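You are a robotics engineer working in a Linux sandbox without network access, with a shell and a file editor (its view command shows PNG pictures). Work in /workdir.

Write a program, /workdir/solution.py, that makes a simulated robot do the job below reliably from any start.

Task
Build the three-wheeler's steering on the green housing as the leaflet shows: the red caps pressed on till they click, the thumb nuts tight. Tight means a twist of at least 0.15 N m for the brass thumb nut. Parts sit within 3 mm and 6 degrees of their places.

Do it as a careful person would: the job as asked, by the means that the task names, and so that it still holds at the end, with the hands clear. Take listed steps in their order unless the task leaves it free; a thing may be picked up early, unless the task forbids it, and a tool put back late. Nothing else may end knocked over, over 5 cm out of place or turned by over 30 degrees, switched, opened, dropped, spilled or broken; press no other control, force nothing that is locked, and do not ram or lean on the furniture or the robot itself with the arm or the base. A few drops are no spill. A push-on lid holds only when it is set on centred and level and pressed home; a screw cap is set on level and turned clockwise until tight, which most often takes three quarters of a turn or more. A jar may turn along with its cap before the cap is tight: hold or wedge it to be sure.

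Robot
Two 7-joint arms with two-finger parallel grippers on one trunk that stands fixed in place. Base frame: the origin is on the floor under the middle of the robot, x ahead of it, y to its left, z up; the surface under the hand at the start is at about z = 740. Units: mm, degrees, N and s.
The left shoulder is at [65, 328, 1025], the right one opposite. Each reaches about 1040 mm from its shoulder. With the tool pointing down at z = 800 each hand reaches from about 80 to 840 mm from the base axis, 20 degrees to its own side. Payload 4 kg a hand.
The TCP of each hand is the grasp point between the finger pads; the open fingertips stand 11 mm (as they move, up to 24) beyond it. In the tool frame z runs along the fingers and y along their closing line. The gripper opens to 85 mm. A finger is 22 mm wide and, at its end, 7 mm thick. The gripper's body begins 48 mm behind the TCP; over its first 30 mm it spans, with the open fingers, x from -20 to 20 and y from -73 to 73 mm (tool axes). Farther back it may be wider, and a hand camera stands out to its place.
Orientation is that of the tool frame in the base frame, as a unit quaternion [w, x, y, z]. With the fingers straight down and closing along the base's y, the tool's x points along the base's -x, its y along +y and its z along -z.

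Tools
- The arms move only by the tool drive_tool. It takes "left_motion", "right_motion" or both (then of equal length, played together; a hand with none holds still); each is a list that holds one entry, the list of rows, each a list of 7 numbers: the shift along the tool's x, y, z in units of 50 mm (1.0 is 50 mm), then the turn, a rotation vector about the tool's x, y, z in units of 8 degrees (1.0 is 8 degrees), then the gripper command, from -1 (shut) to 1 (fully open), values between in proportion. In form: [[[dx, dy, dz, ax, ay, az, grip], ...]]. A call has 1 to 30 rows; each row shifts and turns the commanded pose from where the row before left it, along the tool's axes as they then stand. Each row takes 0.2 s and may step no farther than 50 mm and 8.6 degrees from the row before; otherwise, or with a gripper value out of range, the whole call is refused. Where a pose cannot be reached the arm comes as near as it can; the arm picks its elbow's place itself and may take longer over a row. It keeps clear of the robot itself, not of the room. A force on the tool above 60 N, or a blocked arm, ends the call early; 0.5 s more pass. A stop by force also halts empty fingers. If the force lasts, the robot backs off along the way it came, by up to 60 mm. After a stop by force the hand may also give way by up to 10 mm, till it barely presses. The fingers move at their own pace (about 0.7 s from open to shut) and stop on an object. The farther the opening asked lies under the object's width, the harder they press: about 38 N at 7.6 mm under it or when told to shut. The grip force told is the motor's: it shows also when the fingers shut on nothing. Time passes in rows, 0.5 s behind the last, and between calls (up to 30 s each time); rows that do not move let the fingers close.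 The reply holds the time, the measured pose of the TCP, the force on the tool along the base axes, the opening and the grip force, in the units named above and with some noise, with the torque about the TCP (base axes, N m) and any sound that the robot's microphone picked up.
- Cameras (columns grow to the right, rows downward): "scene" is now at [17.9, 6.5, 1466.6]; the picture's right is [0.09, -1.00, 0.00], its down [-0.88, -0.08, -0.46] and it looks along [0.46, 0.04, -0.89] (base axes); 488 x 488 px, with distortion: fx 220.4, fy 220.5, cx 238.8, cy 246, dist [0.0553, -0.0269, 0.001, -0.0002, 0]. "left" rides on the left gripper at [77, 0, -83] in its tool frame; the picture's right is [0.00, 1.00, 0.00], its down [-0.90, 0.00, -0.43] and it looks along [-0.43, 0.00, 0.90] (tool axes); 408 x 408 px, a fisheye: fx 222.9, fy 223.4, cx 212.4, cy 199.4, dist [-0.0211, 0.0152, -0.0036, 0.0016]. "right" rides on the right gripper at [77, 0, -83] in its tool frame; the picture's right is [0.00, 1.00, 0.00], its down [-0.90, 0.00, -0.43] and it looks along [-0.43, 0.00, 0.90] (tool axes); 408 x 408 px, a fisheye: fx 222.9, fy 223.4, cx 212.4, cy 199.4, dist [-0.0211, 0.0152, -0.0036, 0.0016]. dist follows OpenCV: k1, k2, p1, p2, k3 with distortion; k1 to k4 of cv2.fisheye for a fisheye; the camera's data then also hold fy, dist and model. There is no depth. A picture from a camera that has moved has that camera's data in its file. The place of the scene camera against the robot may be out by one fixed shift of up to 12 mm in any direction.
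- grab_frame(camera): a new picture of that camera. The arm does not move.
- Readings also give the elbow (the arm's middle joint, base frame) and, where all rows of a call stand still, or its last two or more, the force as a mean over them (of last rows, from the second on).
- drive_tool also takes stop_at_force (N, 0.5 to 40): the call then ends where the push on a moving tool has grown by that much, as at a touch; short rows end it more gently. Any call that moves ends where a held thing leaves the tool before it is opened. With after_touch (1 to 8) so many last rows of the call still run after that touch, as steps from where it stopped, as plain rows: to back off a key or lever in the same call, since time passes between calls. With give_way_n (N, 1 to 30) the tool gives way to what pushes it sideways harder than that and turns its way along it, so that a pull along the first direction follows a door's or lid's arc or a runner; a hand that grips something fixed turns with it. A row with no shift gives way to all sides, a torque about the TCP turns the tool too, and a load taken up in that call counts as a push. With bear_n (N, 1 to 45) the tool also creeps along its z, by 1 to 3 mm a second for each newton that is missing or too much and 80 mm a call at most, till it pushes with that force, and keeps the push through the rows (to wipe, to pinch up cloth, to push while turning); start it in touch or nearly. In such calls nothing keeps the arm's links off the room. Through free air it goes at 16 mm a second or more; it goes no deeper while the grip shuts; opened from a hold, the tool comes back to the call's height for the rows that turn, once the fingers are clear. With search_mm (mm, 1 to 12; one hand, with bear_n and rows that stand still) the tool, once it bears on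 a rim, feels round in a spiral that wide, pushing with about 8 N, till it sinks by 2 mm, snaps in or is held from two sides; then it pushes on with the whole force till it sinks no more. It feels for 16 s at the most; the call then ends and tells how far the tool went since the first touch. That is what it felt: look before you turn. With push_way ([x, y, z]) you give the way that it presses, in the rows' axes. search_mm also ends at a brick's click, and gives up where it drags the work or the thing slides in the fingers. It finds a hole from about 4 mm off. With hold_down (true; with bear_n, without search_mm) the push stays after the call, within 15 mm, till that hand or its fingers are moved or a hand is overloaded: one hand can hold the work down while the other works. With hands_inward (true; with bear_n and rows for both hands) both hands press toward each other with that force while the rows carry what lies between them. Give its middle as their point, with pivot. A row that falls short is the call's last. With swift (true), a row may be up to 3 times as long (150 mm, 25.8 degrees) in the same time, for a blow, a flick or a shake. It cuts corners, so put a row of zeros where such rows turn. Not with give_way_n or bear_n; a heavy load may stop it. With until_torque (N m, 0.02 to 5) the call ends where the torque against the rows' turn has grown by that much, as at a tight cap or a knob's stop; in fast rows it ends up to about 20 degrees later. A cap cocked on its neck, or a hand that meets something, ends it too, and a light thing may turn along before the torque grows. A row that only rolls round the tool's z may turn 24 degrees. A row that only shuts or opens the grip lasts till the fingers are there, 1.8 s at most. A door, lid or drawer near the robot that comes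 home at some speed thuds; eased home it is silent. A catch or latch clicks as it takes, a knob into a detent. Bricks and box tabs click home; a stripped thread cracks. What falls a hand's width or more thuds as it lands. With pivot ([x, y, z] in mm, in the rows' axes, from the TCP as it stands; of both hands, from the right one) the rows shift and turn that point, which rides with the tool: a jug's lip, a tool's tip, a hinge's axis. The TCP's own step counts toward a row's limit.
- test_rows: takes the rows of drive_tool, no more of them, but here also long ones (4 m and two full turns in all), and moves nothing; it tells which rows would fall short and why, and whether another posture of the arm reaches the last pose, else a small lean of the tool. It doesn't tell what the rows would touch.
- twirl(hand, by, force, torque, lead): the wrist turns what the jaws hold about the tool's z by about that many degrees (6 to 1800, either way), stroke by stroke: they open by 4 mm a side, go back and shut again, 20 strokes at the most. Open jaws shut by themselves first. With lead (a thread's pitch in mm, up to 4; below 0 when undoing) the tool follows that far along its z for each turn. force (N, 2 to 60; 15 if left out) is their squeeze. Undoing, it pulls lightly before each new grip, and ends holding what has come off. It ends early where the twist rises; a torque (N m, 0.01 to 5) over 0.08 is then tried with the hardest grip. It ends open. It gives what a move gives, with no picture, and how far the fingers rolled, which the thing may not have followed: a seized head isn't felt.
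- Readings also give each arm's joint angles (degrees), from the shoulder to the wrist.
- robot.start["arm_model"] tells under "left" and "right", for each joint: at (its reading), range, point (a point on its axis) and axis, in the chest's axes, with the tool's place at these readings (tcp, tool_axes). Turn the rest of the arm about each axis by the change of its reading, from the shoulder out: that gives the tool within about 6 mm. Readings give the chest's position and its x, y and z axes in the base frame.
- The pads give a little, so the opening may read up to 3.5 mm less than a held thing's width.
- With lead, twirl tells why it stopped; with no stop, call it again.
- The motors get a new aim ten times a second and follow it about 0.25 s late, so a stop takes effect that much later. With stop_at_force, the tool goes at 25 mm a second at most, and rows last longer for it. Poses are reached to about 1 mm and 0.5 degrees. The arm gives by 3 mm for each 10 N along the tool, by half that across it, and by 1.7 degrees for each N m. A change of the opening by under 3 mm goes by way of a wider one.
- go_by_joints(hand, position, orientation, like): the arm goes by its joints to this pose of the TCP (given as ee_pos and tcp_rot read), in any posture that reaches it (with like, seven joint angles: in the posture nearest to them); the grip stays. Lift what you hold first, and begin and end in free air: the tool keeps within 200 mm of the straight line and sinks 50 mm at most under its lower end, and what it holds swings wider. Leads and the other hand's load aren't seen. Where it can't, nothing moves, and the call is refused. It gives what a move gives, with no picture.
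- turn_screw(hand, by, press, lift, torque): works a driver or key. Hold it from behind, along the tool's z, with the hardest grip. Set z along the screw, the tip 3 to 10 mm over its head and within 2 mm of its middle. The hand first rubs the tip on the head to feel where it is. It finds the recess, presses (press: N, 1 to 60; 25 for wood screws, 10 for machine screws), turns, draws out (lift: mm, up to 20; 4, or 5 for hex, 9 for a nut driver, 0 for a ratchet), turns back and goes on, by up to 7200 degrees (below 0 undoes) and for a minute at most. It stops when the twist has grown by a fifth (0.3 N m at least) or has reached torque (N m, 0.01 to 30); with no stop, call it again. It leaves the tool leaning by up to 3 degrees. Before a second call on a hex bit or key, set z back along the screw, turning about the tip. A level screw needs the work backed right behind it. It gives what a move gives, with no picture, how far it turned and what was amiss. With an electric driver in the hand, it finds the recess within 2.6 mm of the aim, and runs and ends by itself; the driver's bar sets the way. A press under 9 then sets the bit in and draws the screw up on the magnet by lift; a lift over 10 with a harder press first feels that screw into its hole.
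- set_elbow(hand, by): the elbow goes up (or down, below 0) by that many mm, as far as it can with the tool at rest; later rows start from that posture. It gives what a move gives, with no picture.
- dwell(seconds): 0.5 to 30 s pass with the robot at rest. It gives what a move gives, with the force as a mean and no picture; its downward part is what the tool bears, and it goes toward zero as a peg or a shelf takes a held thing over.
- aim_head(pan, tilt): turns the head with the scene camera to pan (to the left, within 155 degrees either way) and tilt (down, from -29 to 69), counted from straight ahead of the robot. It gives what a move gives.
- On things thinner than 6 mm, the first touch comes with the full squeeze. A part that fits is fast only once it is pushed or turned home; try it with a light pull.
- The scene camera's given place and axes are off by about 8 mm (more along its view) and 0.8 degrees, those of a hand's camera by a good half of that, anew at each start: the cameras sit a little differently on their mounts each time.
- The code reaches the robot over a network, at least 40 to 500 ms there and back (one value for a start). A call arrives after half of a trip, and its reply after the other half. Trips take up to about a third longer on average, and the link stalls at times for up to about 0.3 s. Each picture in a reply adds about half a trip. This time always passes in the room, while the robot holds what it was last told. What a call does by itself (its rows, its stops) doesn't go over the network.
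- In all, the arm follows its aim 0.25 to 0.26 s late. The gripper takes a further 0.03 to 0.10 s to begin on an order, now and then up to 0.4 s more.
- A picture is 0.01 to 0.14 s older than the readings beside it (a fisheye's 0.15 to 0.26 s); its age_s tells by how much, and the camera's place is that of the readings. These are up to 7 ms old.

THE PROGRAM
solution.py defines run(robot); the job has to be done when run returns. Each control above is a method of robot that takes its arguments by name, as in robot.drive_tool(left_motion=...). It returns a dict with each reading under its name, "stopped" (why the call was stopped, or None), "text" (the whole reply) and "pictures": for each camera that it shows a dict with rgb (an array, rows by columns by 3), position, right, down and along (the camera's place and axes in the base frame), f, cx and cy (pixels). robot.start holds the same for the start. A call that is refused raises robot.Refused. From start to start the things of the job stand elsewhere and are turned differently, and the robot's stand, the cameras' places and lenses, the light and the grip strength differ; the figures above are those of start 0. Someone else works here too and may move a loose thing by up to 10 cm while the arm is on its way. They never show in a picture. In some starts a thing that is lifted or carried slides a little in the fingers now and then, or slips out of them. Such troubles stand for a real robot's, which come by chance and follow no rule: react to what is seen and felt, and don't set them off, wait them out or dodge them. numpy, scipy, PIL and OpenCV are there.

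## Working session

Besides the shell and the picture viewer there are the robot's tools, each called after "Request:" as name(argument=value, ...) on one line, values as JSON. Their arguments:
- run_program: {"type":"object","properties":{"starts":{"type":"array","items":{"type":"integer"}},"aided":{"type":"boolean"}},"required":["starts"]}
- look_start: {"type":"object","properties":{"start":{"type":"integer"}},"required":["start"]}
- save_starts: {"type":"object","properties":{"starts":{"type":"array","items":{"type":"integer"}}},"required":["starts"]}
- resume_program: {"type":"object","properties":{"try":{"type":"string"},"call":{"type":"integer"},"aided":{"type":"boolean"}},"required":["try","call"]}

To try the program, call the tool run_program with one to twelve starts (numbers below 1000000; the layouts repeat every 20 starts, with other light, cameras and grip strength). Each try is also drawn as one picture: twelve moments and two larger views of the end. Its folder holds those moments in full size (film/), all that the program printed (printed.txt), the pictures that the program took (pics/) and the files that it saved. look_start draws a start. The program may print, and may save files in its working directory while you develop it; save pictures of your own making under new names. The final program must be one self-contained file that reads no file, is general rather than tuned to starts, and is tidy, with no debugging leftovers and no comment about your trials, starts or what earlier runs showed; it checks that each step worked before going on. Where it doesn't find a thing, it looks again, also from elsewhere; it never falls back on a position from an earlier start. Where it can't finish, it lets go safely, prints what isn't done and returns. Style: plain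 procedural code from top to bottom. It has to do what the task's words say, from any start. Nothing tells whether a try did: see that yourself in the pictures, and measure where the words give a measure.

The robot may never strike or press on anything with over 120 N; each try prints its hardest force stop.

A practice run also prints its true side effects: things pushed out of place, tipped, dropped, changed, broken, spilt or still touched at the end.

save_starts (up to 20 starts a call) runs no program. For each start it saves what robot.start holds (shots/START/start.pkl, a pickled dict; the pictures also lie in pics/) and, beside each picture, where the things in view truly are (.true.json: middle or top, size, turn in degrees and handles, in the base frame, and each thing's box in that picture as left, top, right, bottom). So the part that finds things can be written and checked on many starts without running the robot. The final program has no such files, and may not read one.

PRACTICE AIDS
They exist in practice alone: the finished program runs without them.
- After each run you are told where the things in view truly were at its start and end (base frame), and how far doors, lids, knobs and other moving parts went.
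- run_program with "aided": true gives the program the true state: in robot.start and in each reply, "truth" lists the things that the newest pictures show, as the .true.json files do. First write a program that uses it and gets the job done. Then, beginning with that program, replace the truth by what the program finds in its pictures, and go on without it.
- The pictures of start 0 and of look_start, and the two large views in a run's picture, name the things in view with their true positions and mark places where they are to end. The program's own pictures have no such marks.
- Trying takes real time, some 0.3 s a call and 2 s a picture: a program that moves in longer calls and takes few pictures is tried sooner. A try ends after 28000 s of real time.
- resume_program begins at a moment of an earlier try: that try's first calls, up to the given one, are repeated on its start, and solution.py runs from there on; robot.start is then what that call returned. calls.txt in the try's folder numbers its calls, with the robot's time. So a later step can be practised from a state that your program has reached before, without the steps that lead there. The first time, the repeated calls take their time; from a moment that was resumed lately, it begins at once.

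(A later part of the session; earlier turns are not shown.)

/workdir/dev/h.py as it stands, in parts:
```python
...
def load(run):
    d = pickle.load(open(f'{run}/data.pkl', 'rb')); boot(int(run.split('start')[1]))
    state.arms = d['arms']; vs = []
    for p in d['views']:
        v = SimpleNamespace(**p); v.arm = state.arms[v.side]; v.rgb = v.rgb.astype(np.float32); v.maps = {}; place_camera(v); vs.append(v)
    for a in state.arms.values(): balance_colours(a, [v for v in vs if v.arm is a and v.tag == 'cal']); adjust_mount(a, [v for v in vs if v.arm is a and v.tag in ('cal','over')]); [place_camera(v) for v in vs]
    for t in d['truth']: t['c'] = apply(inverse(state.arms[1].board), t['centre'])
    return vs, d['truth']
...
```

Request:
run_program(starts=[66,67,71,72,73,79,62,65], aided=true)

```text
start 66: the program ran to its end; ended at 1100 s after 527 calls; force stops 0; side effects: none; picture: runs/025_start66/film.png
truly, at the start (base frame, mm): white nylon bush middle [516.0, 281.0, 762.0], turned -90.0 degrees; pink wheel knuckle middle [637.0, 421.0, 782.0], turned 18.0 degrees; yellow return block middle [676.0, 3.0, 760.0], turned 5.0 degrees; white nylon bush middle [516.0, -109.0, 762.0], turned -90.0 degrees; pink wheel knuckle middle [624.0, -179.0, 782.0], turned 81.0 degrees; yellow return block middle [678.0, 153.0, 760.0], turned -27.0 degrees; silver track rod middle [726.0, 191.0, 772.0], turned -90.0 degrees; blue clamp plate middle [726.0, -19.0, 766.0], turned -90.0 degrees; orange reflector middle [605.0, -23.0, 766.0], turned -138.0 degrees; red push-on cap middle [516.0, 341.0, 766.0], turned 90.0 degrees; brass thumb nut middle [516.0, 401.0, 766.0], turned 90.0 degrees; red push-on cap middle [516.0, -169.0,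 766.0], turned 90.0 degrees; brass thumb nut middle [516.0, -229.0, 766.0], turned 90.0 degrees; green steering housing middle [588.0, 86.0, 811.0], turned -90.0 degrees; steering board middle [616.0, 86.0, 776.0], turned -90.0 degrees
truly, at the end (base frame, mm): white nylon bush middle [516.0, 281.0, 762.0], turned -90.0 degrees; pink wheel knuckle middle [390.0, 279.0, 772.0], turned -14.0 degrees; yellow return block middle [676.0, 3.0, 760.0], turned 5.0 degrees; white nylon bush middle [516.0, -109.0, 762.0], turned -90.0 degrees; pink wheel knuckle middle [624.0, -179.0, 782.0], turned 81.0 degrees; yellow return block middle [678.0, 153.0, 760.0], turned -27.0 degrees; silver track rod middle [374.0, -222.0, 749.0], turned 29.0 degrees; blue clamp plate middle [726.0, -19.0, 766.0], turned -90.0 degrees; orange reflector middle [605.0, -23.0, 766.0], turned -138.0 degrees; red push-on cap middle [516.0, 341.0, 766.0], turned 90.0 degrees; brass thumb nut middle [516.0, 401.0, 766.0], turned 90.0 degrees; red push-on cap middle [516.0, -169.0, 766.0], turned 90.0 degrees; brass thumb nut middle [516.0, -229.0, 766.0], turned 90.0 degrees; green steering housing middle [588.0, 86.0, 811.0], turned -90.0 degrees; red towel middle [425.0, -659.0, 759.0], its own corners [[329.0, -710.0, 758.0], [354.0, -578.0, 743.0], [364.0, -581.0, 758.0], [449.0, -731.0, 781.0]], 29% lying open; steering board middle [616.0, 86.0, 776.0], turned -90.0 degrees
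Not fitted: reflector, block, block, bush, bush, knuckle, knuckle, rod, cap, cap, plate, nut, nut

start 67: the program ran to its end; ended at 1492 s after 634 calls; force stops 0; side effects: none; picture: runs/025_start67/film.png
truly, at the start (base frame, mm): white nylon bush middle [516.0, 231.0, 762.0], turned -90.0 degrees; pink wheel knuckle middle [629.0, 496.0, 770.0], turned 145.0 degrees; yellow return block middle [707.0, 255.0, 760.0], turned 13.0 degrees; white nylon bush middle [516.0, -159.0, 762.0], turned -90.0 degrees; pink wheel knuckle middle [711.0, -316.0, 782.0], turned 73.0 degrees; yellow return block middle [637.0, -137.0, 760.0], turned -45.0 degrees; silver track rod middle [726.0, 141.0, 772.0], turned -90.0 degrees; blue clamp plate middle [726.0, -69.0, 766.0], turned -90.0 degrees; orange reflector middle [428.0, -280.0, 754.0], turned 7.0 degrees; red push-on cap middle [516.0, 291.0, 766.0], turned 90.0 degrees; brass thumb nut middle [516.0, 351.0, 766.0], turned 90.0 degrees; red push-on cap middle [516.0, -219.0, 766.0], turned 90.0 degrees; brass thumb nut middle [516.0, -279.0, 766.0], turned 90.0 degrees; green steering housing middle [587.0, 36.0, 811.0], turned -90.0 degrees; steering board middle [616.0, 36.0, 776.0], turned -90.0 degrees
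truly, at the end (base frame, mm): white nylon bush middle [516.0, 231.0, 762.0], turned -90.0 degrees; pink wheel knuckle middle [372.0, 431.0, 775.0], turned 101.0 degrees; yellow return block middle [707.0, 255.0, 760.0], turned 13.0 degrees; white nylon bush middle [516.0, -159.0, 762.0], turned -90.0 degrees; pink wheel knuckle middle [711.0, -316.0, 782.0], turned 73.0 degrees; yellow return block middle [637.0, -137.0, 760.0], turned -45.0 degrees; silver track rod middle [327.0, 37.0, 750.0], turned -120.0 degrees; blue clamp plate middle [726.0, -69.0, 766.0], turned -90.0 degrees; orange reflector middle [428.0, -280.0, 754.0], turned 7.0 degrees; red push-on cap middle [516.0, 291.0, 766.0], turned 90.0 degrees; brass thumb nut middle [516.0, 351.0, 766.0], turned 90.0 degrees; red push-on cap middle [516.0, -219.0, 766.0], turned 90.0 degrees; brass thumb nut middle [516.0, -279.0, 766.0], turned 90.0 degrees; green steering housing middle [587.0, 36.0, 811.0], turned -90.0 degrees; red towel middle [425.0, -709.0, 759.0], its own corners [[329.0, -760.0, 758.0], [354.0, -628.0, 743.0], [364.0, -631.0, 758.0], [449.0, -780.0, 781.0]], 29% lying open
Not fitted: reflector, block, block, bush, bush, knuckle, knuckle, rod, cap, cap, plate, nut, nut

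start 71: the program ran to its end; ended at 1211 s after 595 calls; force stops 0; side effects: none; picture: runs/025_start71/film.png
truly, at the start (base frame, mm): white nylon bush middle [516.0, 231.0, 762.0], turned -90.0 degrees; pink wheel knuckle middle [763.0, 343.0, 781.0], turned -78.0 degrees; yellow return block middle [661.0, 308.0, 760.0], turned 162.0 degrees; white nylon bush middle [516.0, -159.0, 762.0], turned -90.0 degrees; pink wheel knuckle middle [376.0, -50.0, 770.0], turned 7.0 degrees; yellow return block middle [580.0, -343.0, 760.0], turned -177.0 degrees; silver track rod middle [650.0, 201.0, 769.0], turned -39.0 degrees; blue clamp plate middle [726.0, -69.0, 766.0], turned -90.0 degrees; orange reflector middle [517.0, -370.0, 743.0], turned 125.0 degrees; red push-on cap middle [516.0, 291.0, 766.0], turned 90.0 degrees; brass thumb nut middle [516.0, 351.0, 766.0], turned 90.0 degrees; red push-on cap middle [516.0, -219.0, 766.0], turned 90.0 degrees; brass thumb nut middle [516.0, -279.0, 766.0], turned 90.0 degrees; green steering housing middle [588.0, 36.0, 811.0], turned -90.0 degrees; steering board middle [616.0, 36.0, 776.0], turned -90.0 degrees
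truly, at the end (base frame, mm): white nylon bush middle [516.0, 231.0, 762.0], turned -90.0 degrees; pink wheel knuckle middle [373.0, 134.0, 775.0], turned -16.0 degrees; yellow return block middle [661.0, 308.0, 760.0], turned 161.0 degrees; white nylon bush middle [516.0, -159.0, 762.0], turned -90.0 degrees; pink wheel knuckle middle [376.0, -50.0, 770.0], turned 7.0 degrees; yellow return block middle [580.0, -343.0, 760.0], turned -177.0 degrees; silver track rod middle [601.0, 501.0, 750.0], turned -180.0 degrees; blue clamp plate middle [726.0, -69.0, 766.0], turned -90.0 degrees; orange reflector middle [517.0, -370.0, 743.0], turned 125.0 degrees; red push-on cap middle [516.0, 291.0, 766.0], turned 90.0 degrees; brass thumb nut middle [516.0, 351.0, 766.0], turned 90.0 degrees; red push-on cap middle [516.0, -219.0, 766.0], turned 90.0 degrees; brass thumb nut middle [516.0, -279.0, 766.0], turned 90.0 degrees; green steering housing middle [588.0, 36.0, 811.0], turned -90.0 degrees; red towel middle [425.0, -709.0, 759.0], its own corners [[329.0, -760.0, 758.0], [354.0, -628.0, 743.0], [364.0, -631.0, 758.0], [449.0, -781.0, 781.0]], 29% lying open
Not fitted: reflector, block, block, bush, bush, knuckle, knuckle, rod, cap, cap, plate, nut, nut

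start 72: the program ran to its end; ended at 1354 s after 625 calls; force stops 0; side effects: none; picture: runs/025_start72/film.png
truly, at the start (base frame, mm): white nylon bush middle [516.0, 181.0, 762.0], turned -90.0 degrees; pink wheel knuckle middle [616.0, 159.0, 782.0], turned -57.0 degrees; yellow return block middle [509.0, 357.0, 760.0], turned 4.0 degrees; white nylon bush middle [516.0, -209.0, 762.0], turned -90.0 degrees; pink wheel knuckle middle [881.0, -252.0, 770.0], turned -32.0 degrees; yellow return block middle [678.0, -94.0, 760.0], turned -179.0 degrees; silver track rod middle [689.0, 339.0, 769.0], turned -124.0 degrees; blue clamp plate middle [726.0, -119.0, 766.0], turned -90.0 degrees; orange reflector middle [611.0, -320.0, 766.0], turned 178.0 degrees; red push-on cap middle [516.0, 241.0, 766.0], turned 90.0 degrees; brass thumb nut middle [516.0, 301.0, 766.0], turned 90.0 degrees; red push-on cap middle [516.0, -269.0, 766.0], turned 90.0 degrees; brass thumb nut middle [516.0, -329.0, 766.0], turned 90.0 degrees; green steering housing middle [588.0, -14.0, 811.0], turned -90.0 degrees; steering board middle [616.0, -14.0, 776.0], turned -90.0 degrees
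truly, at the end (base frame, mm): white nylon bush middle [516.0, 181.0, 762.0], turned -90.0 degrees; pink wheel knuckle middle [365.0, 283.0, 775.0], turned 74.0 degrees; yellow return block middle [509.0, 357.0, 760.0], turned 4.0 degrees; white nylon bush middle [516.0, -209.0, 762.0], turned -90.0 degrees; pink wheel knuckle middle [881.0, -252.0, 770.0], turned -32.0 degrees; yellow return block middle [678.0, -94.0, 760.0], turned -179.0 degrees; silver track rod middle [354.0, -146.0, 750.0], turned 152.0 degrees; blue clamp plate middle [726.0, -119.0, 766.0], turned -90.0 degrees; orange reflector middle [611.0, -320.0, 766.0], turned 178.0 degrees; red push-on cap middle [516.0, 241.0, 766.0], turned 90.0 degrees; brass thumb nut middle [516.0, 301.0, 766.0], turned 90.0 degrees; red push-on cap middle [516.0, -269.0, 766.0], turned 90.0 degrees; brass thumb nut middle [516.0, -329.0, 766.0], turned 90.0 degrees
Not fitted: reflector, block, block, bush, bush, knuckle, knuckle, rod, cap, cap, plate, nut, nut

start 73: the program ran to its end; ended at 1380 s after 660 calls; force stops 0; side effects: none; picture: runs/025_start73/film.png
truly, at the start (base frame, mm): white nylon bush middle [566.0, 281.0, 762.0], turned -90.0 degrees; pink wheel knuckle middle [749.0, 411.0, 801.0], turned -26.0 degrees; yellow return block middle [611.0, -22.0, 760.0], turned -83.0 degrees; white nylon bush middle [566.0, -109.0, 762.0], turned -90.0 degrees; pink wheel knuckle middle [669.0, -368.0, 772.0], turned -99.0 degrees; yellow return block middle [502.0, -35.0, 748.0], turned -120.0 degrees; silver track rod middle [604.0, 271.0, 769.0], turned 92.0 degrees; blue clamp plate middle [776.0, -19.0, 766.0], turned -90.0 degrees; orange reflector middle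 [473.0, -115.0, 754.0], turned -74.0 degrees; red push-on cap middle [566.0, 341.0, 766.0], turned 90.0 degrees; brass thumb nut middle [566.0, 401.0, 766.0], turned 90.0 degrees; red push-on cap middle [566.0, -169.0, 766.0], turned 90.0 degrees; brass thumb nut middle [566.0, -229.0, 766.0], turned 90.0 degrees; green steering housing middle [638.0, 86.0, 811.0], turned -90.0 degrees; steering board middle [666.0, 86.0, 776.0], turned -90.0 degrees
truly, at the end (base frame, mm): white nylon bush middle [566.0, 281.0, 762.0], turned -90.0 degrees; pink wheel knuckle middle [374.0, -30.0, 769.0], turned -99.0 degrees; yellow return block middle [611.0, -22.0, 760.0], turned -83.0 degrees; white nylon bush middle [566.0, -109.0, 762.0], turned -90.0 degrees; pink wheel knuckle middle [669.0, -368.0, 772.0], turned -99.0 degrees; yellow return block middle [502.0, -35.0, 748.0], turned -120.0 degrees; silver track rod middle [429.0, 379.0, 750.0], turned -119.0 degrees; blue clamp plate middle [776.0, -19.0, 766.0], turned -90.0 degrees; orange reflector middle [473.0, -115.0, 754.0], turned -74.0 degrees; red push-on cap middle [566.0, 341.0, 766.0], turned 90.0 degrees; brass thumb nut middle [566.0, 401.0, 766.0], turned 90.0 degrees; red push-on cap middle [566.0, -169.0, 766.0], turned 90.0 degrees; brass thumb nut middle [566.0, -229.0, 766.0], turned 90.0 degrees; red towel middle [475.0, -659.0, 759.0], its own corners [[379.0, -710.0, 758.0], [404.0, -578.0, 743.0], [414.0, -581.0, 758.0], [499.0, -731.0, 781.0]], 29% lying open; green steering housing middle [637.0, 86.0, 811.0], turned -90.0 degrees
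Not fitted: reflector, block, block, bush, bush, knuckle, knuckle, rod, cap, cap, plate, nut, nut

start 79: the program ran to its end; ended at 1354 s after 595 calls; force stops 0; side effects: none; picture: runs/025_start79/film.png
truly, at the start (base frame, mm): white nylon bush middle [516.0, 231.0, 762.0], turned -90.0 degrees; pink wheel knuckle middle [664.0, 485.0, 770.0], turned -41.0 degrees; yellow return block middle [484.0, 186.0, 760.0], turned -88.0 degrees; white nylon bush middle [516.0, -159.0, 762.0], turned -90.0 degrees; pink wheel knuckle middle [803.0, -341.0, 772.0], turned 109.0 degrees; yellow return block middle [527.0, -366.0, 748.0], turned -124.0 degrees; silver track rod middle [726.0, 141.0, 772.0], turned -90.0 degrees; blue clamp plate middle [726.0, -69.0, 766.0], turned -90.0 degrees; orange reflector middle [417.0, -243.0, 754.0], turned 70.0 degrees; red push-on cap middle [516.0, 291.0, 766.0], turned 90.0 degrees; brass thumb nut middle [516.0, 351.0, 766.0], turned 90.0 degrees; red push-on cap middle [516.0, -219.0, 766.0], turned 90.0 degrees; brass thumb nut middle [516.0, -279.0, 766.0], turned 90.0 degrees; green steering housing middle [588.0, 36.0, 811.0], turned -90.0 degrees; steering board middle [616.0, 36.0, 776.0], turned -90.0 degrees
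truly, at the end (base frame, mm): white nylon bush middle [516.0, 231.0, 762.0], turned -90.0 degrees; pink wheel knuckle middle [603.0, 485.0, 769.0], turned -85.0 degrees; yellow return block middle [484.0, 186.0, 760.0], turned -88.0 degrees; white nylon bush middle [516.0, -159.0, 762.0], turned -90.0 degrees; pink wheel knuckle middle [803.0, -341.0, 772.0], turned 109.0 degrees; yellow return block middle [527.0, -366.0, 748.0], turned -124.0 degrees; silver track rod middle [374.0, -363.0, 758.0], turned -32.0 degrees; blue clamp plate middle [726.0, -69.0, 766.0], turned -90.0 degrees; orange reflector middle [417.0, -243.0, 754.0], turned 70.0 degrees; red push-on cap middle [516.0, 291.0, 766.0], turned 90.0 degrees; brass thumb nut middle [516.0, 351.0, 766.0], turned 90.0 degrees; red push-on cap middle [516.0, -219.0, 766.0], turned 90.0 degrees; brass thumb nut middle [516.0, -279.0, 766.0], turned 90.0 degrees; green steering housing middle [588.0, 36.0, 811.0], turned -90.0 degrees; red towel middle [425.0, -709.0, 759.0], its own corners [[329.0, -760.0, 758.0], [354.0, -628.0, 743.0], [364.0, -631.0, 758.0], [449.0, -781.0, 781.0]], 29% lying open
Not fitted: reflector, block, block, bush, bush, knuckle, knuckle, rod, cap, cap, plate, nut, nut

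start 62: the program ran to its end; ended at 1278 s after 685 calls; force stops 0; side effects: none; picture: runs/025_start62/film.png
truly, at the start (base frame, mm): white nylon bush middle [566.0, 231.0, 762.0], turned -90.0 degrees; pink wheel knuckle middle [796.0, 519.0, 769.0], turned -2.0 degrees; yellow return block middle [524.0, 124.0, 760.0], turned -66.0 degrees; white nylon bush middle [566.0, -159.0, 762.0], turned -90.0 degrees; pink wheel knuckle middle [693.0, -305.0, 782.0], turned -7.0 degrees; yellow return block middle [628.0, -281.0, 760.0], turned -90.0 degrees; silver track rod middle [621.0, 457.0, 750.0], turned -18.0 degrees; blue clamp plate middle [776.0, -69.0, 766.0], turned -90.0 degrees; orange reflector middle [470.0, -15.0, 754.0], turned -177.0 degrees; red push-on cap middle [566.0, 291.0, 766.0], turned 90.0 degrees; brass thumb nut middle [566.0, 351.0, 766.0], turned 90.0 degrees; red push-on cap middle [566.0, -219.0, 766.0], turned 90.0 degrees; brass thumb nut middle [566.0, -279.0, 766.0], turned 90.0 degrees; green steering housing middle [637.0, 36.0, 811.0], turned -90.0 degrees
truly, at the end (base frame, mm): white nylon bush middle [566.0, 231.0, 762.0], turned -90.0 degrees; pink wheel knuckle middle [438.0, 249.0, 772.0], turned 46.0 degrees; yellow return block middle [524.0, 124.0, 760.0], turned -66.0 degrees; white nylon bush middle [566.0, -159.0, 762.0], turned -90.0 degrees; pink wheel knuckle middle [693.0, -305.0, 782.0], turned -7.0 degrees; yellow return block middle [628.0, -281.0, 760.0], turned -90.0 degrees; silver track rod middle [650.0, 507.0, 750.0], turned -180.0 degrees; blue clamp plate middle [776.0, -69.0, 766.0], turned -90.0 degrees; orange reflector middle [470.0, -15.0, 754.0],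 turned -177.0 degrees; red push-on cap middle [566.0, 291.0, 766.0], turned 90.0 degrees; brass thumb nut middle [566.0, 351.0, 766.0], turned 90.0 degrees; red push-on cap middle [566.0, -219.0, 766.0], turned 90.0 degrees; brass thumb nut middle [566.0, -279.0, 766.0], turned 90.0 degrees
Not fitted: reflector, block, block, bush, bush, knuckle, knuckle, rod, cap, cap, plate, nut, nut

start 65: the program ran to its end; ended at 1335 s after 647 calls; force stops 0; side effects: none; picture: runs/025_start65/film.png
truly, at the start (base frame, mm): white nylon bush middle [516.0, 231.0, 762.0], turned -90.0 degrees; pink wheel knuckle middle [701.0, 502.0, 770.0], turned 65.0 degrees; yellow return block middle [478.0, 195.0, 760.0], turned 24.0 degrees; white nylon bush middle [516.0, -159.0, 762.0], turned -90.0 degrees; pink wheel knuckle middle [881.0, -200.0, 777.0], turned 90.0 degrees; yellow return block middle [664.0, 147.0, 760.0], turned -102.0 degrees; silver track rod middle [655.0, 252.0, 769.0], turned 2.0 degrees; blue clamp plate middle [726.0, -69.0, 766.0], turned -90.0 degrees; orange reflector middle [658.0, -14.0, 766.0], turned -85.0 degrees; red push-on cap middle [516.0, 291.0, 766.0], turned 90.0 degrees; brass thumb nut middle [516.0, 351.0, 766.0], turned 90.0 degrees; red push-on cap middle [516.0, -219.0, 766.0], turned 90.0 degrees; brass thumb nut middle [516.0, -279.0, 766.0], turned 90.0 degrees; green steering housing middle [588.0, 36.0, 811.0], turned -90.0 degrees; steering board middle [616.0, 36.0, 776.0], turned -90.0 degrees
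truly, at the end (base frame, mm): white nylon bush middle [516.0, 231.0, 762.0], turned -90.0 degrees; pink wheel knuckle middle [390.0, 139.0, 772.0], turned 15.0 degrees; yellow return block middle [478.0, 195.0, 760.0], turned 24.0 degrees; white nylon bush middle [516.0, -159.0, 762.0], turned -90.0 degrees; pink wheel knuckle middle [881.0, -200.0, 777.0], turned 90.0 degrees; yellow return block middle [664.0, 147.0, 760.0], turned -102.0 degrees; silver track rod middle [371.0, -63.0, 750.0], turned -120.0 degrees; blue clamp plate middle [726.0, -69.0, 766.0], turned -90.0 degrees; orange reflector middle [658.0, -14.0, 766.0], turned -85.0 degrees; red push-on cap middle [516.0, 291.0, 766.0], turned 90.0 degrees; brass thumb nut middle [516.0, 351.0, 766.0], turned 90.0 degrees; red push-on cap middle [516.0, -219.0, 766.0], turned 90.0 degrees; brass thumb nut middle [516.0, -279.0, 766.0], turned 90.0 degrees; green steering housing middle [588.0, 36.0, 811.0], turned -90.0 degrees; red towel middle [425.0, -709.0, 759.0], its own corners [[329.0, -760.0, 758.0], [354.0, -628.0, 743.0], [364.0, -631.0, 758.0], [449.0, -781.0, 781.0]], 29% lying open
Not fitted: reflector, block, block, bush, bush, knuckle, knuckle, rod, cap, cap, plate, nut, nut
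```

```bash
cd /workdir; cat > dev/rod_sum.py <<'E'
import glob,re,sys
for d in sorted(glob.glob('/workdir/runs/'+sys.argv[1])):
    s=''; on=False
    for l in open(d+'/log.txt'):
        l=re.sub(' +',' ',l.strip())
        if '=====' in l:
            on=True
            if l.endswith(' 0'): s+='\n  '+l.split()[3]+': '
        if not on: continue
        m=re.search(r'\? \w+ .* tilt (\d+) \[(.*?)\] truth.* tilt (\d+)',l)
        if m: s+=(f" {m[3]}"+(f"(est{m[1]})" if abs(int(m[1])-int(m[3]))>5 else '')) if 'rod' in l else ' ['+m[2].strip().replace('0. ','0 ').replace('-0 ','0 ')+']'
        m=re.search(r'stand \[(.*)\]',l)
        if m: s+='>('+','.join(str(round(float(x))) for x in m[1].split())+')'
        for k,c in (('ready','R'),('fetch','f'),('REPLAN','p'),('LOST','L'),('NO PLAN','P'),('NOT FOUND','F'),('UNSEEN','U'),('TRAVEL','T'),(' ! ','!')):
            if k in l: s+=c
    print(d[-2:],s)
E
python3 dev/rod_sum.py '025*'; cat /tmp/mc?.log; python3 -c "
import pickle,collections
for f in ('drop','moved'):
    R=pickle.load(open(f'dev/mc_{f}.pkl','rb')); print(f,len(R),collections.Counter(x[3] and x[3][1] for x in R))
    for r,k,q,m,t in R:
        if m is None: print('  ',k,q[:3,3].round(),q[2,:3].round(1))
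"
```

```text
62 
  rod:  106>(96,0,-28) 106>(96,0,-28) 106>(96,0,-28) 106>(96,0,-28) 106>(0,19,98)p 106>(96,0,-28) 106>(96,0,-28) 106>(96,0,-28) 106>(96,0,-28) 106>(96,0,-28) 106>(96,0,-28) 106>(96,0,-28)
  knuckle:  [-0.8 0.6 0.]>(-78,63,0)p [-0.8 0.6 0.]R [0 -1. 0.]>(-98,20,0) [-0.8 0.6 0.]>(-58,57,58) [-0.6 0.6 0.6]R [0 -1. 0.]>(-89,45,0) [-0.8 0.6 0.]>(-58,57,58)
65 
  rod:  0R 106>(96,0,-28) 106>(0,19,98) 11R 106>(96,0,-28) 106R 106>(96,0,-28) 106R 106>(96,0,-28) 106>(96,0,-28) 106R 106>(96,0,-28)p
  knuckle:  [0.1 0.6 0.8]R [0 -1. 0.]>(-98,20,0) [-0.8 0.6 0.]>(-58,57,58) [-0.6 0.6 0.6]R [0 -1. 0.]>(0,-100,0) [0 -1. -0.]>(-89,45,0) [-0.8 0.6 0.]>(-58,57,58)
66 
  rod:  0R 106>(96,0,-28) 106>(96,0,-28) 106>(96,0,-28) 106>(0,19,98) 11R 106>(0,19,98) 11R 106>(96,0,-28) 106>(96,0,-28) 106>(0,19,98) 11R
  knuckle:  [0 0.6 0.8]R [0 -1. 0.]>(0,-100,0) [0 -1. 0.]>(-89,45,0) [-0.8 0.6 0.]>(-58,57,58) [-0.6 0.6 0.6]R [0 -1. 0.]>(-89,45,0) [-0.8 0.6 0.]>(-58,57,58)
67 
  rod:  0R 106>(96,0,-28) 106R 106>(96,0,-28) 106R 106>(96,0,-28) 106>(0,19,98) 11R 106>(96,0,-28) 106R 106>(96,0,-28) 106>(96,0,-28)
  knuckle:  [0.1 0.6 0.8]R [0 -1. -0.]>(-89,45,0) [-0.8 0.6 0.]>(-58,57,58) [-0.6 0.6 0.6]R [0 -1. -0.]>(-98,20,0) [-0.8 0.6 0.]>(-58,57,58) [-0.6 0.6 0.6]R
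71 
  rod:  0R 106>(96,0,-28) 106>(96,0,-28) 106>(96,0,-28) 106>(96,0,-28) 106>(96,0,-28) 106>(96,0,-28) 106>(96,0,-28) 106>(96,0,-28) 106>(96,0,-28) 106>(96,0,-28) 106>(96,0,-28)
  knuckle:  [0 0.6 0.8]R [0 -1. 0.]>(0,-100,0) [0 -1. 0.]>(-89,45,0) [-0.8 0.6 0.]R [0 -1. 0.]>(-98,20,0) [-0.8 0.6 0.]R [0 -1. 0.]>(0,-100,0)
72 
  rod:  0R 11R 90R 106>(96,0,-28) 106R 106>(96,0,-28) 106>(0,19,98) 11R 106>(96,0,-28) 106R 106>(96,0,-28) 106R
  knuckle:  [0 0.6 0.8]R [0 -1. -0.]>(-98,20,0) [-0.8 0.6 0.]R [0 -1. 0.]>(0,-100,0) [0 -1. -0.]>(-89,45,0) [-0.8 0.6 0.]>(-58,57,58) [-0.6 0.6 0.6]R
73 
  rod:  0R 106>(96,0,-28) 106>(0,19,98) 11R 106>(96,0,-28) 106>(0,19,98)p 106>(0,19,98) 11R 106>(96,0,-28) 106>(0,19,98)p 90>(0,19,98) 11R
  knuckle:  [0 0.1 1.]R [0 -1. 0.]>(0,-100,0) [0 -1. 0.]>(-78,63,0) [-0.8 0.6 0.]>(-58,57,58) [-0.6 0.6 0.6]R [0 -1. -0.]>(0,-100,0) [0 -1. 0.]>(-78,63,0)
79 
  rod:  0R 106>(96,0,-28) 106>(96,0,-28) 106>(0,19,98) 11R 106>(96,0,-28) 106>(0,19,98) 11R 106>(96,0,-28) 106R 106(est112)>(96,0,-28) 106>(0,19,98)
  knuckle:  [0 0.6 -0.8]>(-58,57,-58) [-0.6 0.6 -0.6]>(-58,57,58) [-0.6 0.6 0.6]R [0 -1. 0.]>(-89,45,0) [-0.8 0.6 0.]>(-58,57,58) [-0.6 0.6 0.6]R [0 -1. 0.]>(-89,45,0)
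drop 395 Counter({'plain': 283, 'makeshift': 47, 'deep': 43, None: 22})
   4 [-14. -50.   2.] [0. 0. 1.]
   9 [-51. -85. -34.] [0. 0. 1.]
   11 [-5.  7.  6.] [ 0.  0. -1.]
   11 [-14.  87. -34.] [ 0.  0. -1.]
   12 [ -30. -101.  -34.] [ 0.  0. -1.]
   11 [-31.  71. -34.] [0. 0. 1.]
   9 [-43. -97. -34.] [ 0.  0. -1.]
   12 [-5. -7. 12.] [1. 0. 0.]
   9 [ -33. -112.  -34.] [ 0.  0. -1.]
   9 [-54. -44.   6.] [ 0.  0. -1.]
   11 [-32.  45.   6.] [0. 0. 1.]
   8 [-33.  91. -33.] [1. 0. 0.]
   12 [  9. -71. -34.] [ 0.  0. -1.]
   9 [-47. -87. -33.] [1. 0. 0.]
   11 [ -6.  92. -34.] [0. 0. 1.]
   11 [ 38.  83. -34.] [0. 0. 1.]
   3 [-13.  69. -38.] [0. 0. 1.]
   9 [-18. -95. -33.] [1. 0. 0.]
   11 [ 32.  96. -34.] [0. 0. 1.]
   12 [-7.  2.  6.] [0. 0. 1.]
   10 [ 80. -49. -36.] [0. 0. 1.]
   12 [-38. -52.   6.] [ 0.  0. -1.]
moved 391 Counter({'plain': 201, 'deep': 165, 'makeshift': 18, None: 7})
   5 [203. 474. -46.] [0.  0.6 0.8]
   6 [ 343. -340.  -46.] [ 0.  -0.6  0.8]
   6 [ 327. -397.  -46.] [ 0.  -0.6  0.8]
   6 [ 346. -275.  -46.] [ 0.  -0.6  0.8]
   2 [ 85.   2. -32.] [0. 0. 1.]
   5 [299. 333. -43.] [-0.6  0.6  0.6]
   5 [184. 546. -46.] [0.  0.6 0.8]
```

```bash
cd /workdir && wc -l src/* && ls runs | tail -20
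```

```text
   228 src/p1_shapes.py
   188 src/p2_parts.py
   243 src/p3_motion.py
   325 src/p4_vision.py
   309 src/p5_find.py
   228 src/p6_plan.py
   401 src/p7_handle.py
   152 src/p8_job.py
  2074 total
024_start66
024_start67
024_start68
024_start71
024_start72
024_start73
024_start74
024_start75
024_start78
024_start79
024_start81
024_start85
025_start62
025_start65
025_start66
025_start67
025_start71
025_start72
025_start73
025_start79
```

```bash
cd /workdir && cat src/p6_plan.py
```

```text
# ---------------------------------------------------------------- choosing grasps

APPROACH = 55.0
REGRASP_COST = 4.0
PADS_BELOW = {"plate": 12, "bush": 6, "cap": 5, "nut": 3}
SPOTS = ([(x, y) for x in (-175, -215, -260) for y in range(-400, 401, 100)]
         + [(15, y * s) for y in (180, 290, 470) for s in SIDES])


def reach_costs(arm, tools, lean=73, back=APPROACH):
    """How awkward each tool pose is for this arm; infinite if out of reach or leaning over too far."""
    leans = np.degrees(np.arccos(np.clip(-tools[..., 2, 2], -1, 1)))
    worst = strain(arm, np.array([tools, pose_of(25 * Z) @ tools, tools @ pose_of(-back * Z)])).max(0)
    return np.where(leans > lean, np.inf, 3 * worst ** 2 + (leans / 45) ** 2)


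def least_room(tool, width, spare, things, enough=0.3):
    """The hand's least clearance as it comes to this pose, open by `spare` more than `width`, and closes there.

    The check ends as soon as the clearance is not enough.
    """
    way, room = -APPROACH * tool[:3, 2], np.inf
    hard = [(solid, pose) for solid, pose in things if not any(solid is cloth for cloth in state.cloth)]
    fingers, links, back = hand_solids(width + spare + 1)
    for solid, pose, near, sweep, margin in ((back, tool, things, way, 6), (fingers, tool, hard, way, 0),
                                             (links, tool, things, way, 1.5), (fingers, shifted(tool, way), hard, 90 * Z, 0)):
        room = min(room, clearance(solid, pose, near, sweep) - margin)
        if room <= enough:
            return room
    between = clearance(hand_solids(width - 2)[0], backed(tool, 1), hard)
    return min(room, max(between, 4 * between))


def hand_room(tool, width, things):
    """How much wider than `width` the fingers can open on their way to this pose, and the cost of the tightness."""
    for spare, cost in ((16, 0), (9, 0.4), (4.5, 1.5)):
        room = least_room(tool, width, spare, things)
        if room > 0.3:
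            return spare, cost + max(0, 1 - room / 4)
        if room < -7:
            break
    return 0, np.inf


def grasp_costs(grasps, poses, things, **limits):
    """The cost of each grasp of a part in each pose, as [pose, hand, grasp]."""
    tools = np.asarray(poses)[:, None] @ [grasp.pose for grasp in grasps]
    costs = np.stack([reach_costs(arm, tools, **limits) for arm in state.arms.values()], 1) + [grasp.cost / 2 for grasp in grasps]
    for p, g in np.argwhere(np.isfinite(costs.min(1))):
        costs[p, :, g] += hand_room(tools[p, g], grasps[g].width, things)[1]
    return costs


def askew(grasp, by):
    """A deep wheel grasp begun this many degrees out of the wheel's plane: the squeeze then rights the wheel."""
    depth, skew = 37.3 - DEEP_GRIP, np.radians(by)
    width = 12 + 12 / np.cos(skew) + (depth + 12 * skew) * np.tan(skew)
    way = np.sign(grasp.pose[1, 1] * grasp.pose[1, 3])
    change = turned_about(np.eye(4), (fingertip(24) - depth) * Z, turn(X, way * by))
    change = change @ pose_of([0, way * (width / 2 - 12), 12 * skew + fingertip(24) - fingertip(width)])
    return new_grasp(grasp.pose @ change, width, grasp.cost + 1.4 + (by / 21) ** 2 if grasp.kind == "deep" else np.inf)


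def ways_to_pick(part):
    """The part's like poses, each with the grasps as they are begun, and their costs."""
    poses, things = part.pose @ part.turns, surroundings(part)
    ways, costs = [(pose, part.grasps) for pose in poses], [grasp_costs(part.grasps, poses, things)]
    for by in (12, 24, 36) if part.name == "knuckle" else ():
        ways.append((part.pose, [askew(grasp, by) for grasp in part.grasps]))
        costs.append(grasp_costs(ways[-1][1], poses, things))
    return ways, np.vstack(costs)


def free_spots(part):
    space = solid_of(cylinder(0, 0, radius_of(part) + 8, 4, 90, 12))
    things = [thing for thing in surroundings(part) if thing[0] is not TABLE]
    spots = [np.array([*spot, ground([*spot, 0])]) for spot in SPOTS]
    return [spot for spot in spots if clearance(space, pose_of(spot), things) > 3]


def resting_places(part):
    """Poses in which the part could be put down on free ground, the likely cost of each grasp there, and their risks."""
    spots, bare_table, poses, costs, risks = free_spots(part), [(TABLE, pose_of(-TABLE_Z * Z))], [], [], []
    for up, risk in part.stands if spots else []:
        rest = pose_of(rotation=up_turn(unit(up)))
        x, y, _ = apply(rest, part.looks[0][1].middles[0])
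        rest = shifted(rest, [-x, -y, PADS_BELOW.get(part.name, 0) - lowest(part, rest)])
        tools = (rest @ part.turns)[:, None] @ [grasp.pose for grasp in part.grasps]
        moves = np.array([pose_of(spot, turn(Z, yaw)) for spot in spots for yaw in range(0, 360, 30)])
        table = np.full((len(moves), 2, len(part.grasps)), np.inf)
        for t, g in np.argwhere(tools[..., 2, 2] < -0.28):
            cost = part.grasps[g].cost / 2 + hand_room(tools[t, g], part.grasps[g].width, bare_table)[1]
            for a, arm in enumerate(state.arms.values()):
                table[:, a, g] = np.minimum(table[:, a, g], cost + reach_costs(arm, moves @ tools[t, g]))
        poses += list(moves @ rest)
        costs += list(table)
        risks += [risk] * len(moves)
    return poses, np.array(costs), np.array(risks)


def best_move(part, here, at_end, onward=0, rest=None):
    """The cheapest hand and grasp, from their costs here and for each of the part's like poses at the end."""
    totals = here + at_end + onward
    t, a, g = np.unravel_index(totals.argmin(), totals.shape)
    return SimpleNamespace(arm=state.arms[SIDES[a]], grasp=part.grasps[g], choice=(a, g), cost=totals.min(),
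                           rest=rest, turn=part.turns[t])


def best_chain(here, there, costs):
    """The least cost of a way to the goal with up to three new grasps, and the (place, grasp) pairs that it uses."""
    onward, stages = there, []
    for _ in range(3):
        leaving = costs + onward + REGRASP_COST
        arriving = costs + leaving.min((1, 2), keepdims=True)
        stages.insert(0, (arriving, leaving, onward))
        onward = np.minimum(there, arriving.min(0))
    totals, chain = here + arriving.min(0), []
    a, g = np.unravel_index(totals.argmin(), totals.shape)
    for arriving, leaving, onward in stages:
        n = arriving[:, a, g].argmin()
        chain.append((n, g))
        a, g = np.unravel_index(leaving[n].argmin(), totals.shape)
        chain.append((n, g))
        if there[a, g] == onward[a, g]:
            break
    return totals.min(), chain


def by_way_of_table(part, here, there, limit):
    """The first move of the best way to the goal by new grasps; None if none is cheaper than `limit`."""
    places, costs, risks = resting_places(part)
    things, checked = surroundings(part), {}
    while places and len(checked) < 600:
        total, chain = best_chain(here, there, costs + risks[:, None, None] / 2)
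        if total >= limit:
            break
        if all(pair in checked for pair in chain):
            n, g = chain[0]
            move = best_move(part, here, checked[n, g], np.where(np.arange(len(part.grasps)) == g, 0, np.inf), places[n])
            move.cost = total
            return move
        for n, g in set(chain) - set(checked):
            checked[n, g] = grasp_costs([part.grasps[g]], places[n] @ part.turns, things)
            costs[n, :, g] = checked[n, g].min(0)[:, 0] - 0.3
    return None


def route(part, here, aside):
    """The best hand and grasp, given their costs here, and where to take the part with them.

    That is its place on the housing if one grasp will do, else a better pose on the table.
    """
    goals = shifted(state.housing @ part.goal, part.short * Z) @ part.turns
    at_goal = grasp_costs(part.grasps, goals, surroundings(part), lean=part.lean, back=25)
    move = best_move(part, here, at_goal, np.inf if aside else 0)
    if move.cost > here.min() + at_goal.min() + REGRASP_COST:
        move = by_way_of_table(part, here, at_goal.min(0), move.cost) or move
    return move if np.isfinite(move.cost) else None


def pinches(part):
    """Each way to grip the part, or a lump of it, from two sides: the width, a frame amid the
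    touching faces with its y along the closing line and its z downmost, and how far the faces reach."""
    ways = []
    for lump, axis in [*product(part.solid.lumps, range(3)), (part.solid.points, 2)]:
        width, face = np.ptp(lump[:, axis]), lump[lump[:, axis] < lump[:, axis].min() + 0.1]
        middle = (face.min(0) + face.max(0) + width * np.eye(3)[axis]) / 2
        for pose, side in product(part.pose @ part.turns, SIDES):
            closing = side * pose[:3, axis]
            if width < 45 and abs(closing[2]) < 0.85:
                level = unit(np.cross(Z, closing))
                frame = pose_of(apply(pose, middle), np.array([level, closing, np.cross(level, closing)]).T)
                ways.append((width, frame, pose[:3, :3] * 0.35 * np.ptp(face, axis=0)))
    return ways


def try_pinch(part, things, arm, pinch, choice, limit=np.inf):
    """The move that makes this pinch with the hand placed by eight numbers from -1 to 1, and its cost."""
    width, frame, reach = pinch
    lean, tip, twist, slide, depth = choice[3:] * [70, 15, 8, 9, 6]
    frame = shifted(frame, reach @ choice[:3]) @ pose_of(rotation=turn(Y, lean) @ turn(X, tip) @ turn(Z, twist))
    tool = frame @ pose_of([slide, 0, depth + 7.5 - fingertip(width)])
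    cost = (reach_costs(arm, tool) + np.linalg.norm(frame[:3, 3] - middle_of(part)) / 15
            + (tip / 10) ** 2 + (twist / 8) ** 2 + (slide / 6) ** 2 + (min(depth, 0) / 5) ** 2)
    room = -np.inf if cost >= limit else least_room(tool, width, 4.5, things, 3 - (limit - cost) / 4)
    if cost + 4 * (3 - room) < limit:
        room = min(room, *(2 * gap(piece, tool, part.solid, part.pose) - 1.4 for piece in hand_solids(width + 4.5)))
    grasp = new_grasp(inverse(part.pose) @ tool, width, 0, "makeshift")
    return SimpleNamespace(arm=arm, pinch=pinch, choice=choice, grasp=grasp, begun=grasp, pose=part.pose, rest=None,
                           room=room, cost=cost + 4 * max(3 - room, 0))


def fetch(part):
    """Search for any grip at all, good only for getting the part out of a tight spot; None if there is none."""
    dice, things, ways = np.random.default_rng(len(part.tries)), surroundings(part), pinches(part)
    moves = [try_pinch(part, things, arm, ways[dice.integers(len(ways))], dice.uniform(-1, 1, 8) * dice.uniform(0.3, 1))
             for arm in state.arms.values() for _ in range(500)]
    for keep, step in ((30, 0.4), (16, 0.25), (8, 0.15), (4, 0.1), (2, 0.05)):
        moves = sorted(moves, key=lambda move: move.cost)[:keep]
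        for k in list(range(keep)) * (600 // keep):
            old = moves[k]
            choice = np.clip(old.choice + dice.normal(0, step, 8) * (dice.random(8) < 0.5), -1, 1)
            moves[k] = min(old, try_pinch(part, things, old.arm, old.pinch, choice, old.cost), key=lambda move: move.cost)
    note("fetch", [(move.cost, move.room) for move in moves][0])  #D
    return min((move for move in moves if move.room > 0.3), key=lambda move: move.cost, default=None)


def plan(part, aside=False):
    """The part's best next move from where it lies; None if no hand can get at it."""
    ways, picks = ways_to_pick(part)
    move = route(part, picks.min(0), aside)
    if not move:
        return fetch(part)
    move.pose, begun = ways[picks[(slice(None), *move.choice)].argmin()]
    move.begun = begun[move.choice[1]]
    return move


def replan(part, arm, grasp, aside):
    """The best move for the held part, as it now sits in the fingers."""
    part.grasps.append(new_grasp(inverse(part.hold), grasp.width, 0, grasp.kind))
    here = np.full((2, len(part.grasps)), np.inf)
    here[SIDES.index(arm.side), -1] = 0
    move = route(part, here, aside)
    part.grasps.pop()
    return move
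```

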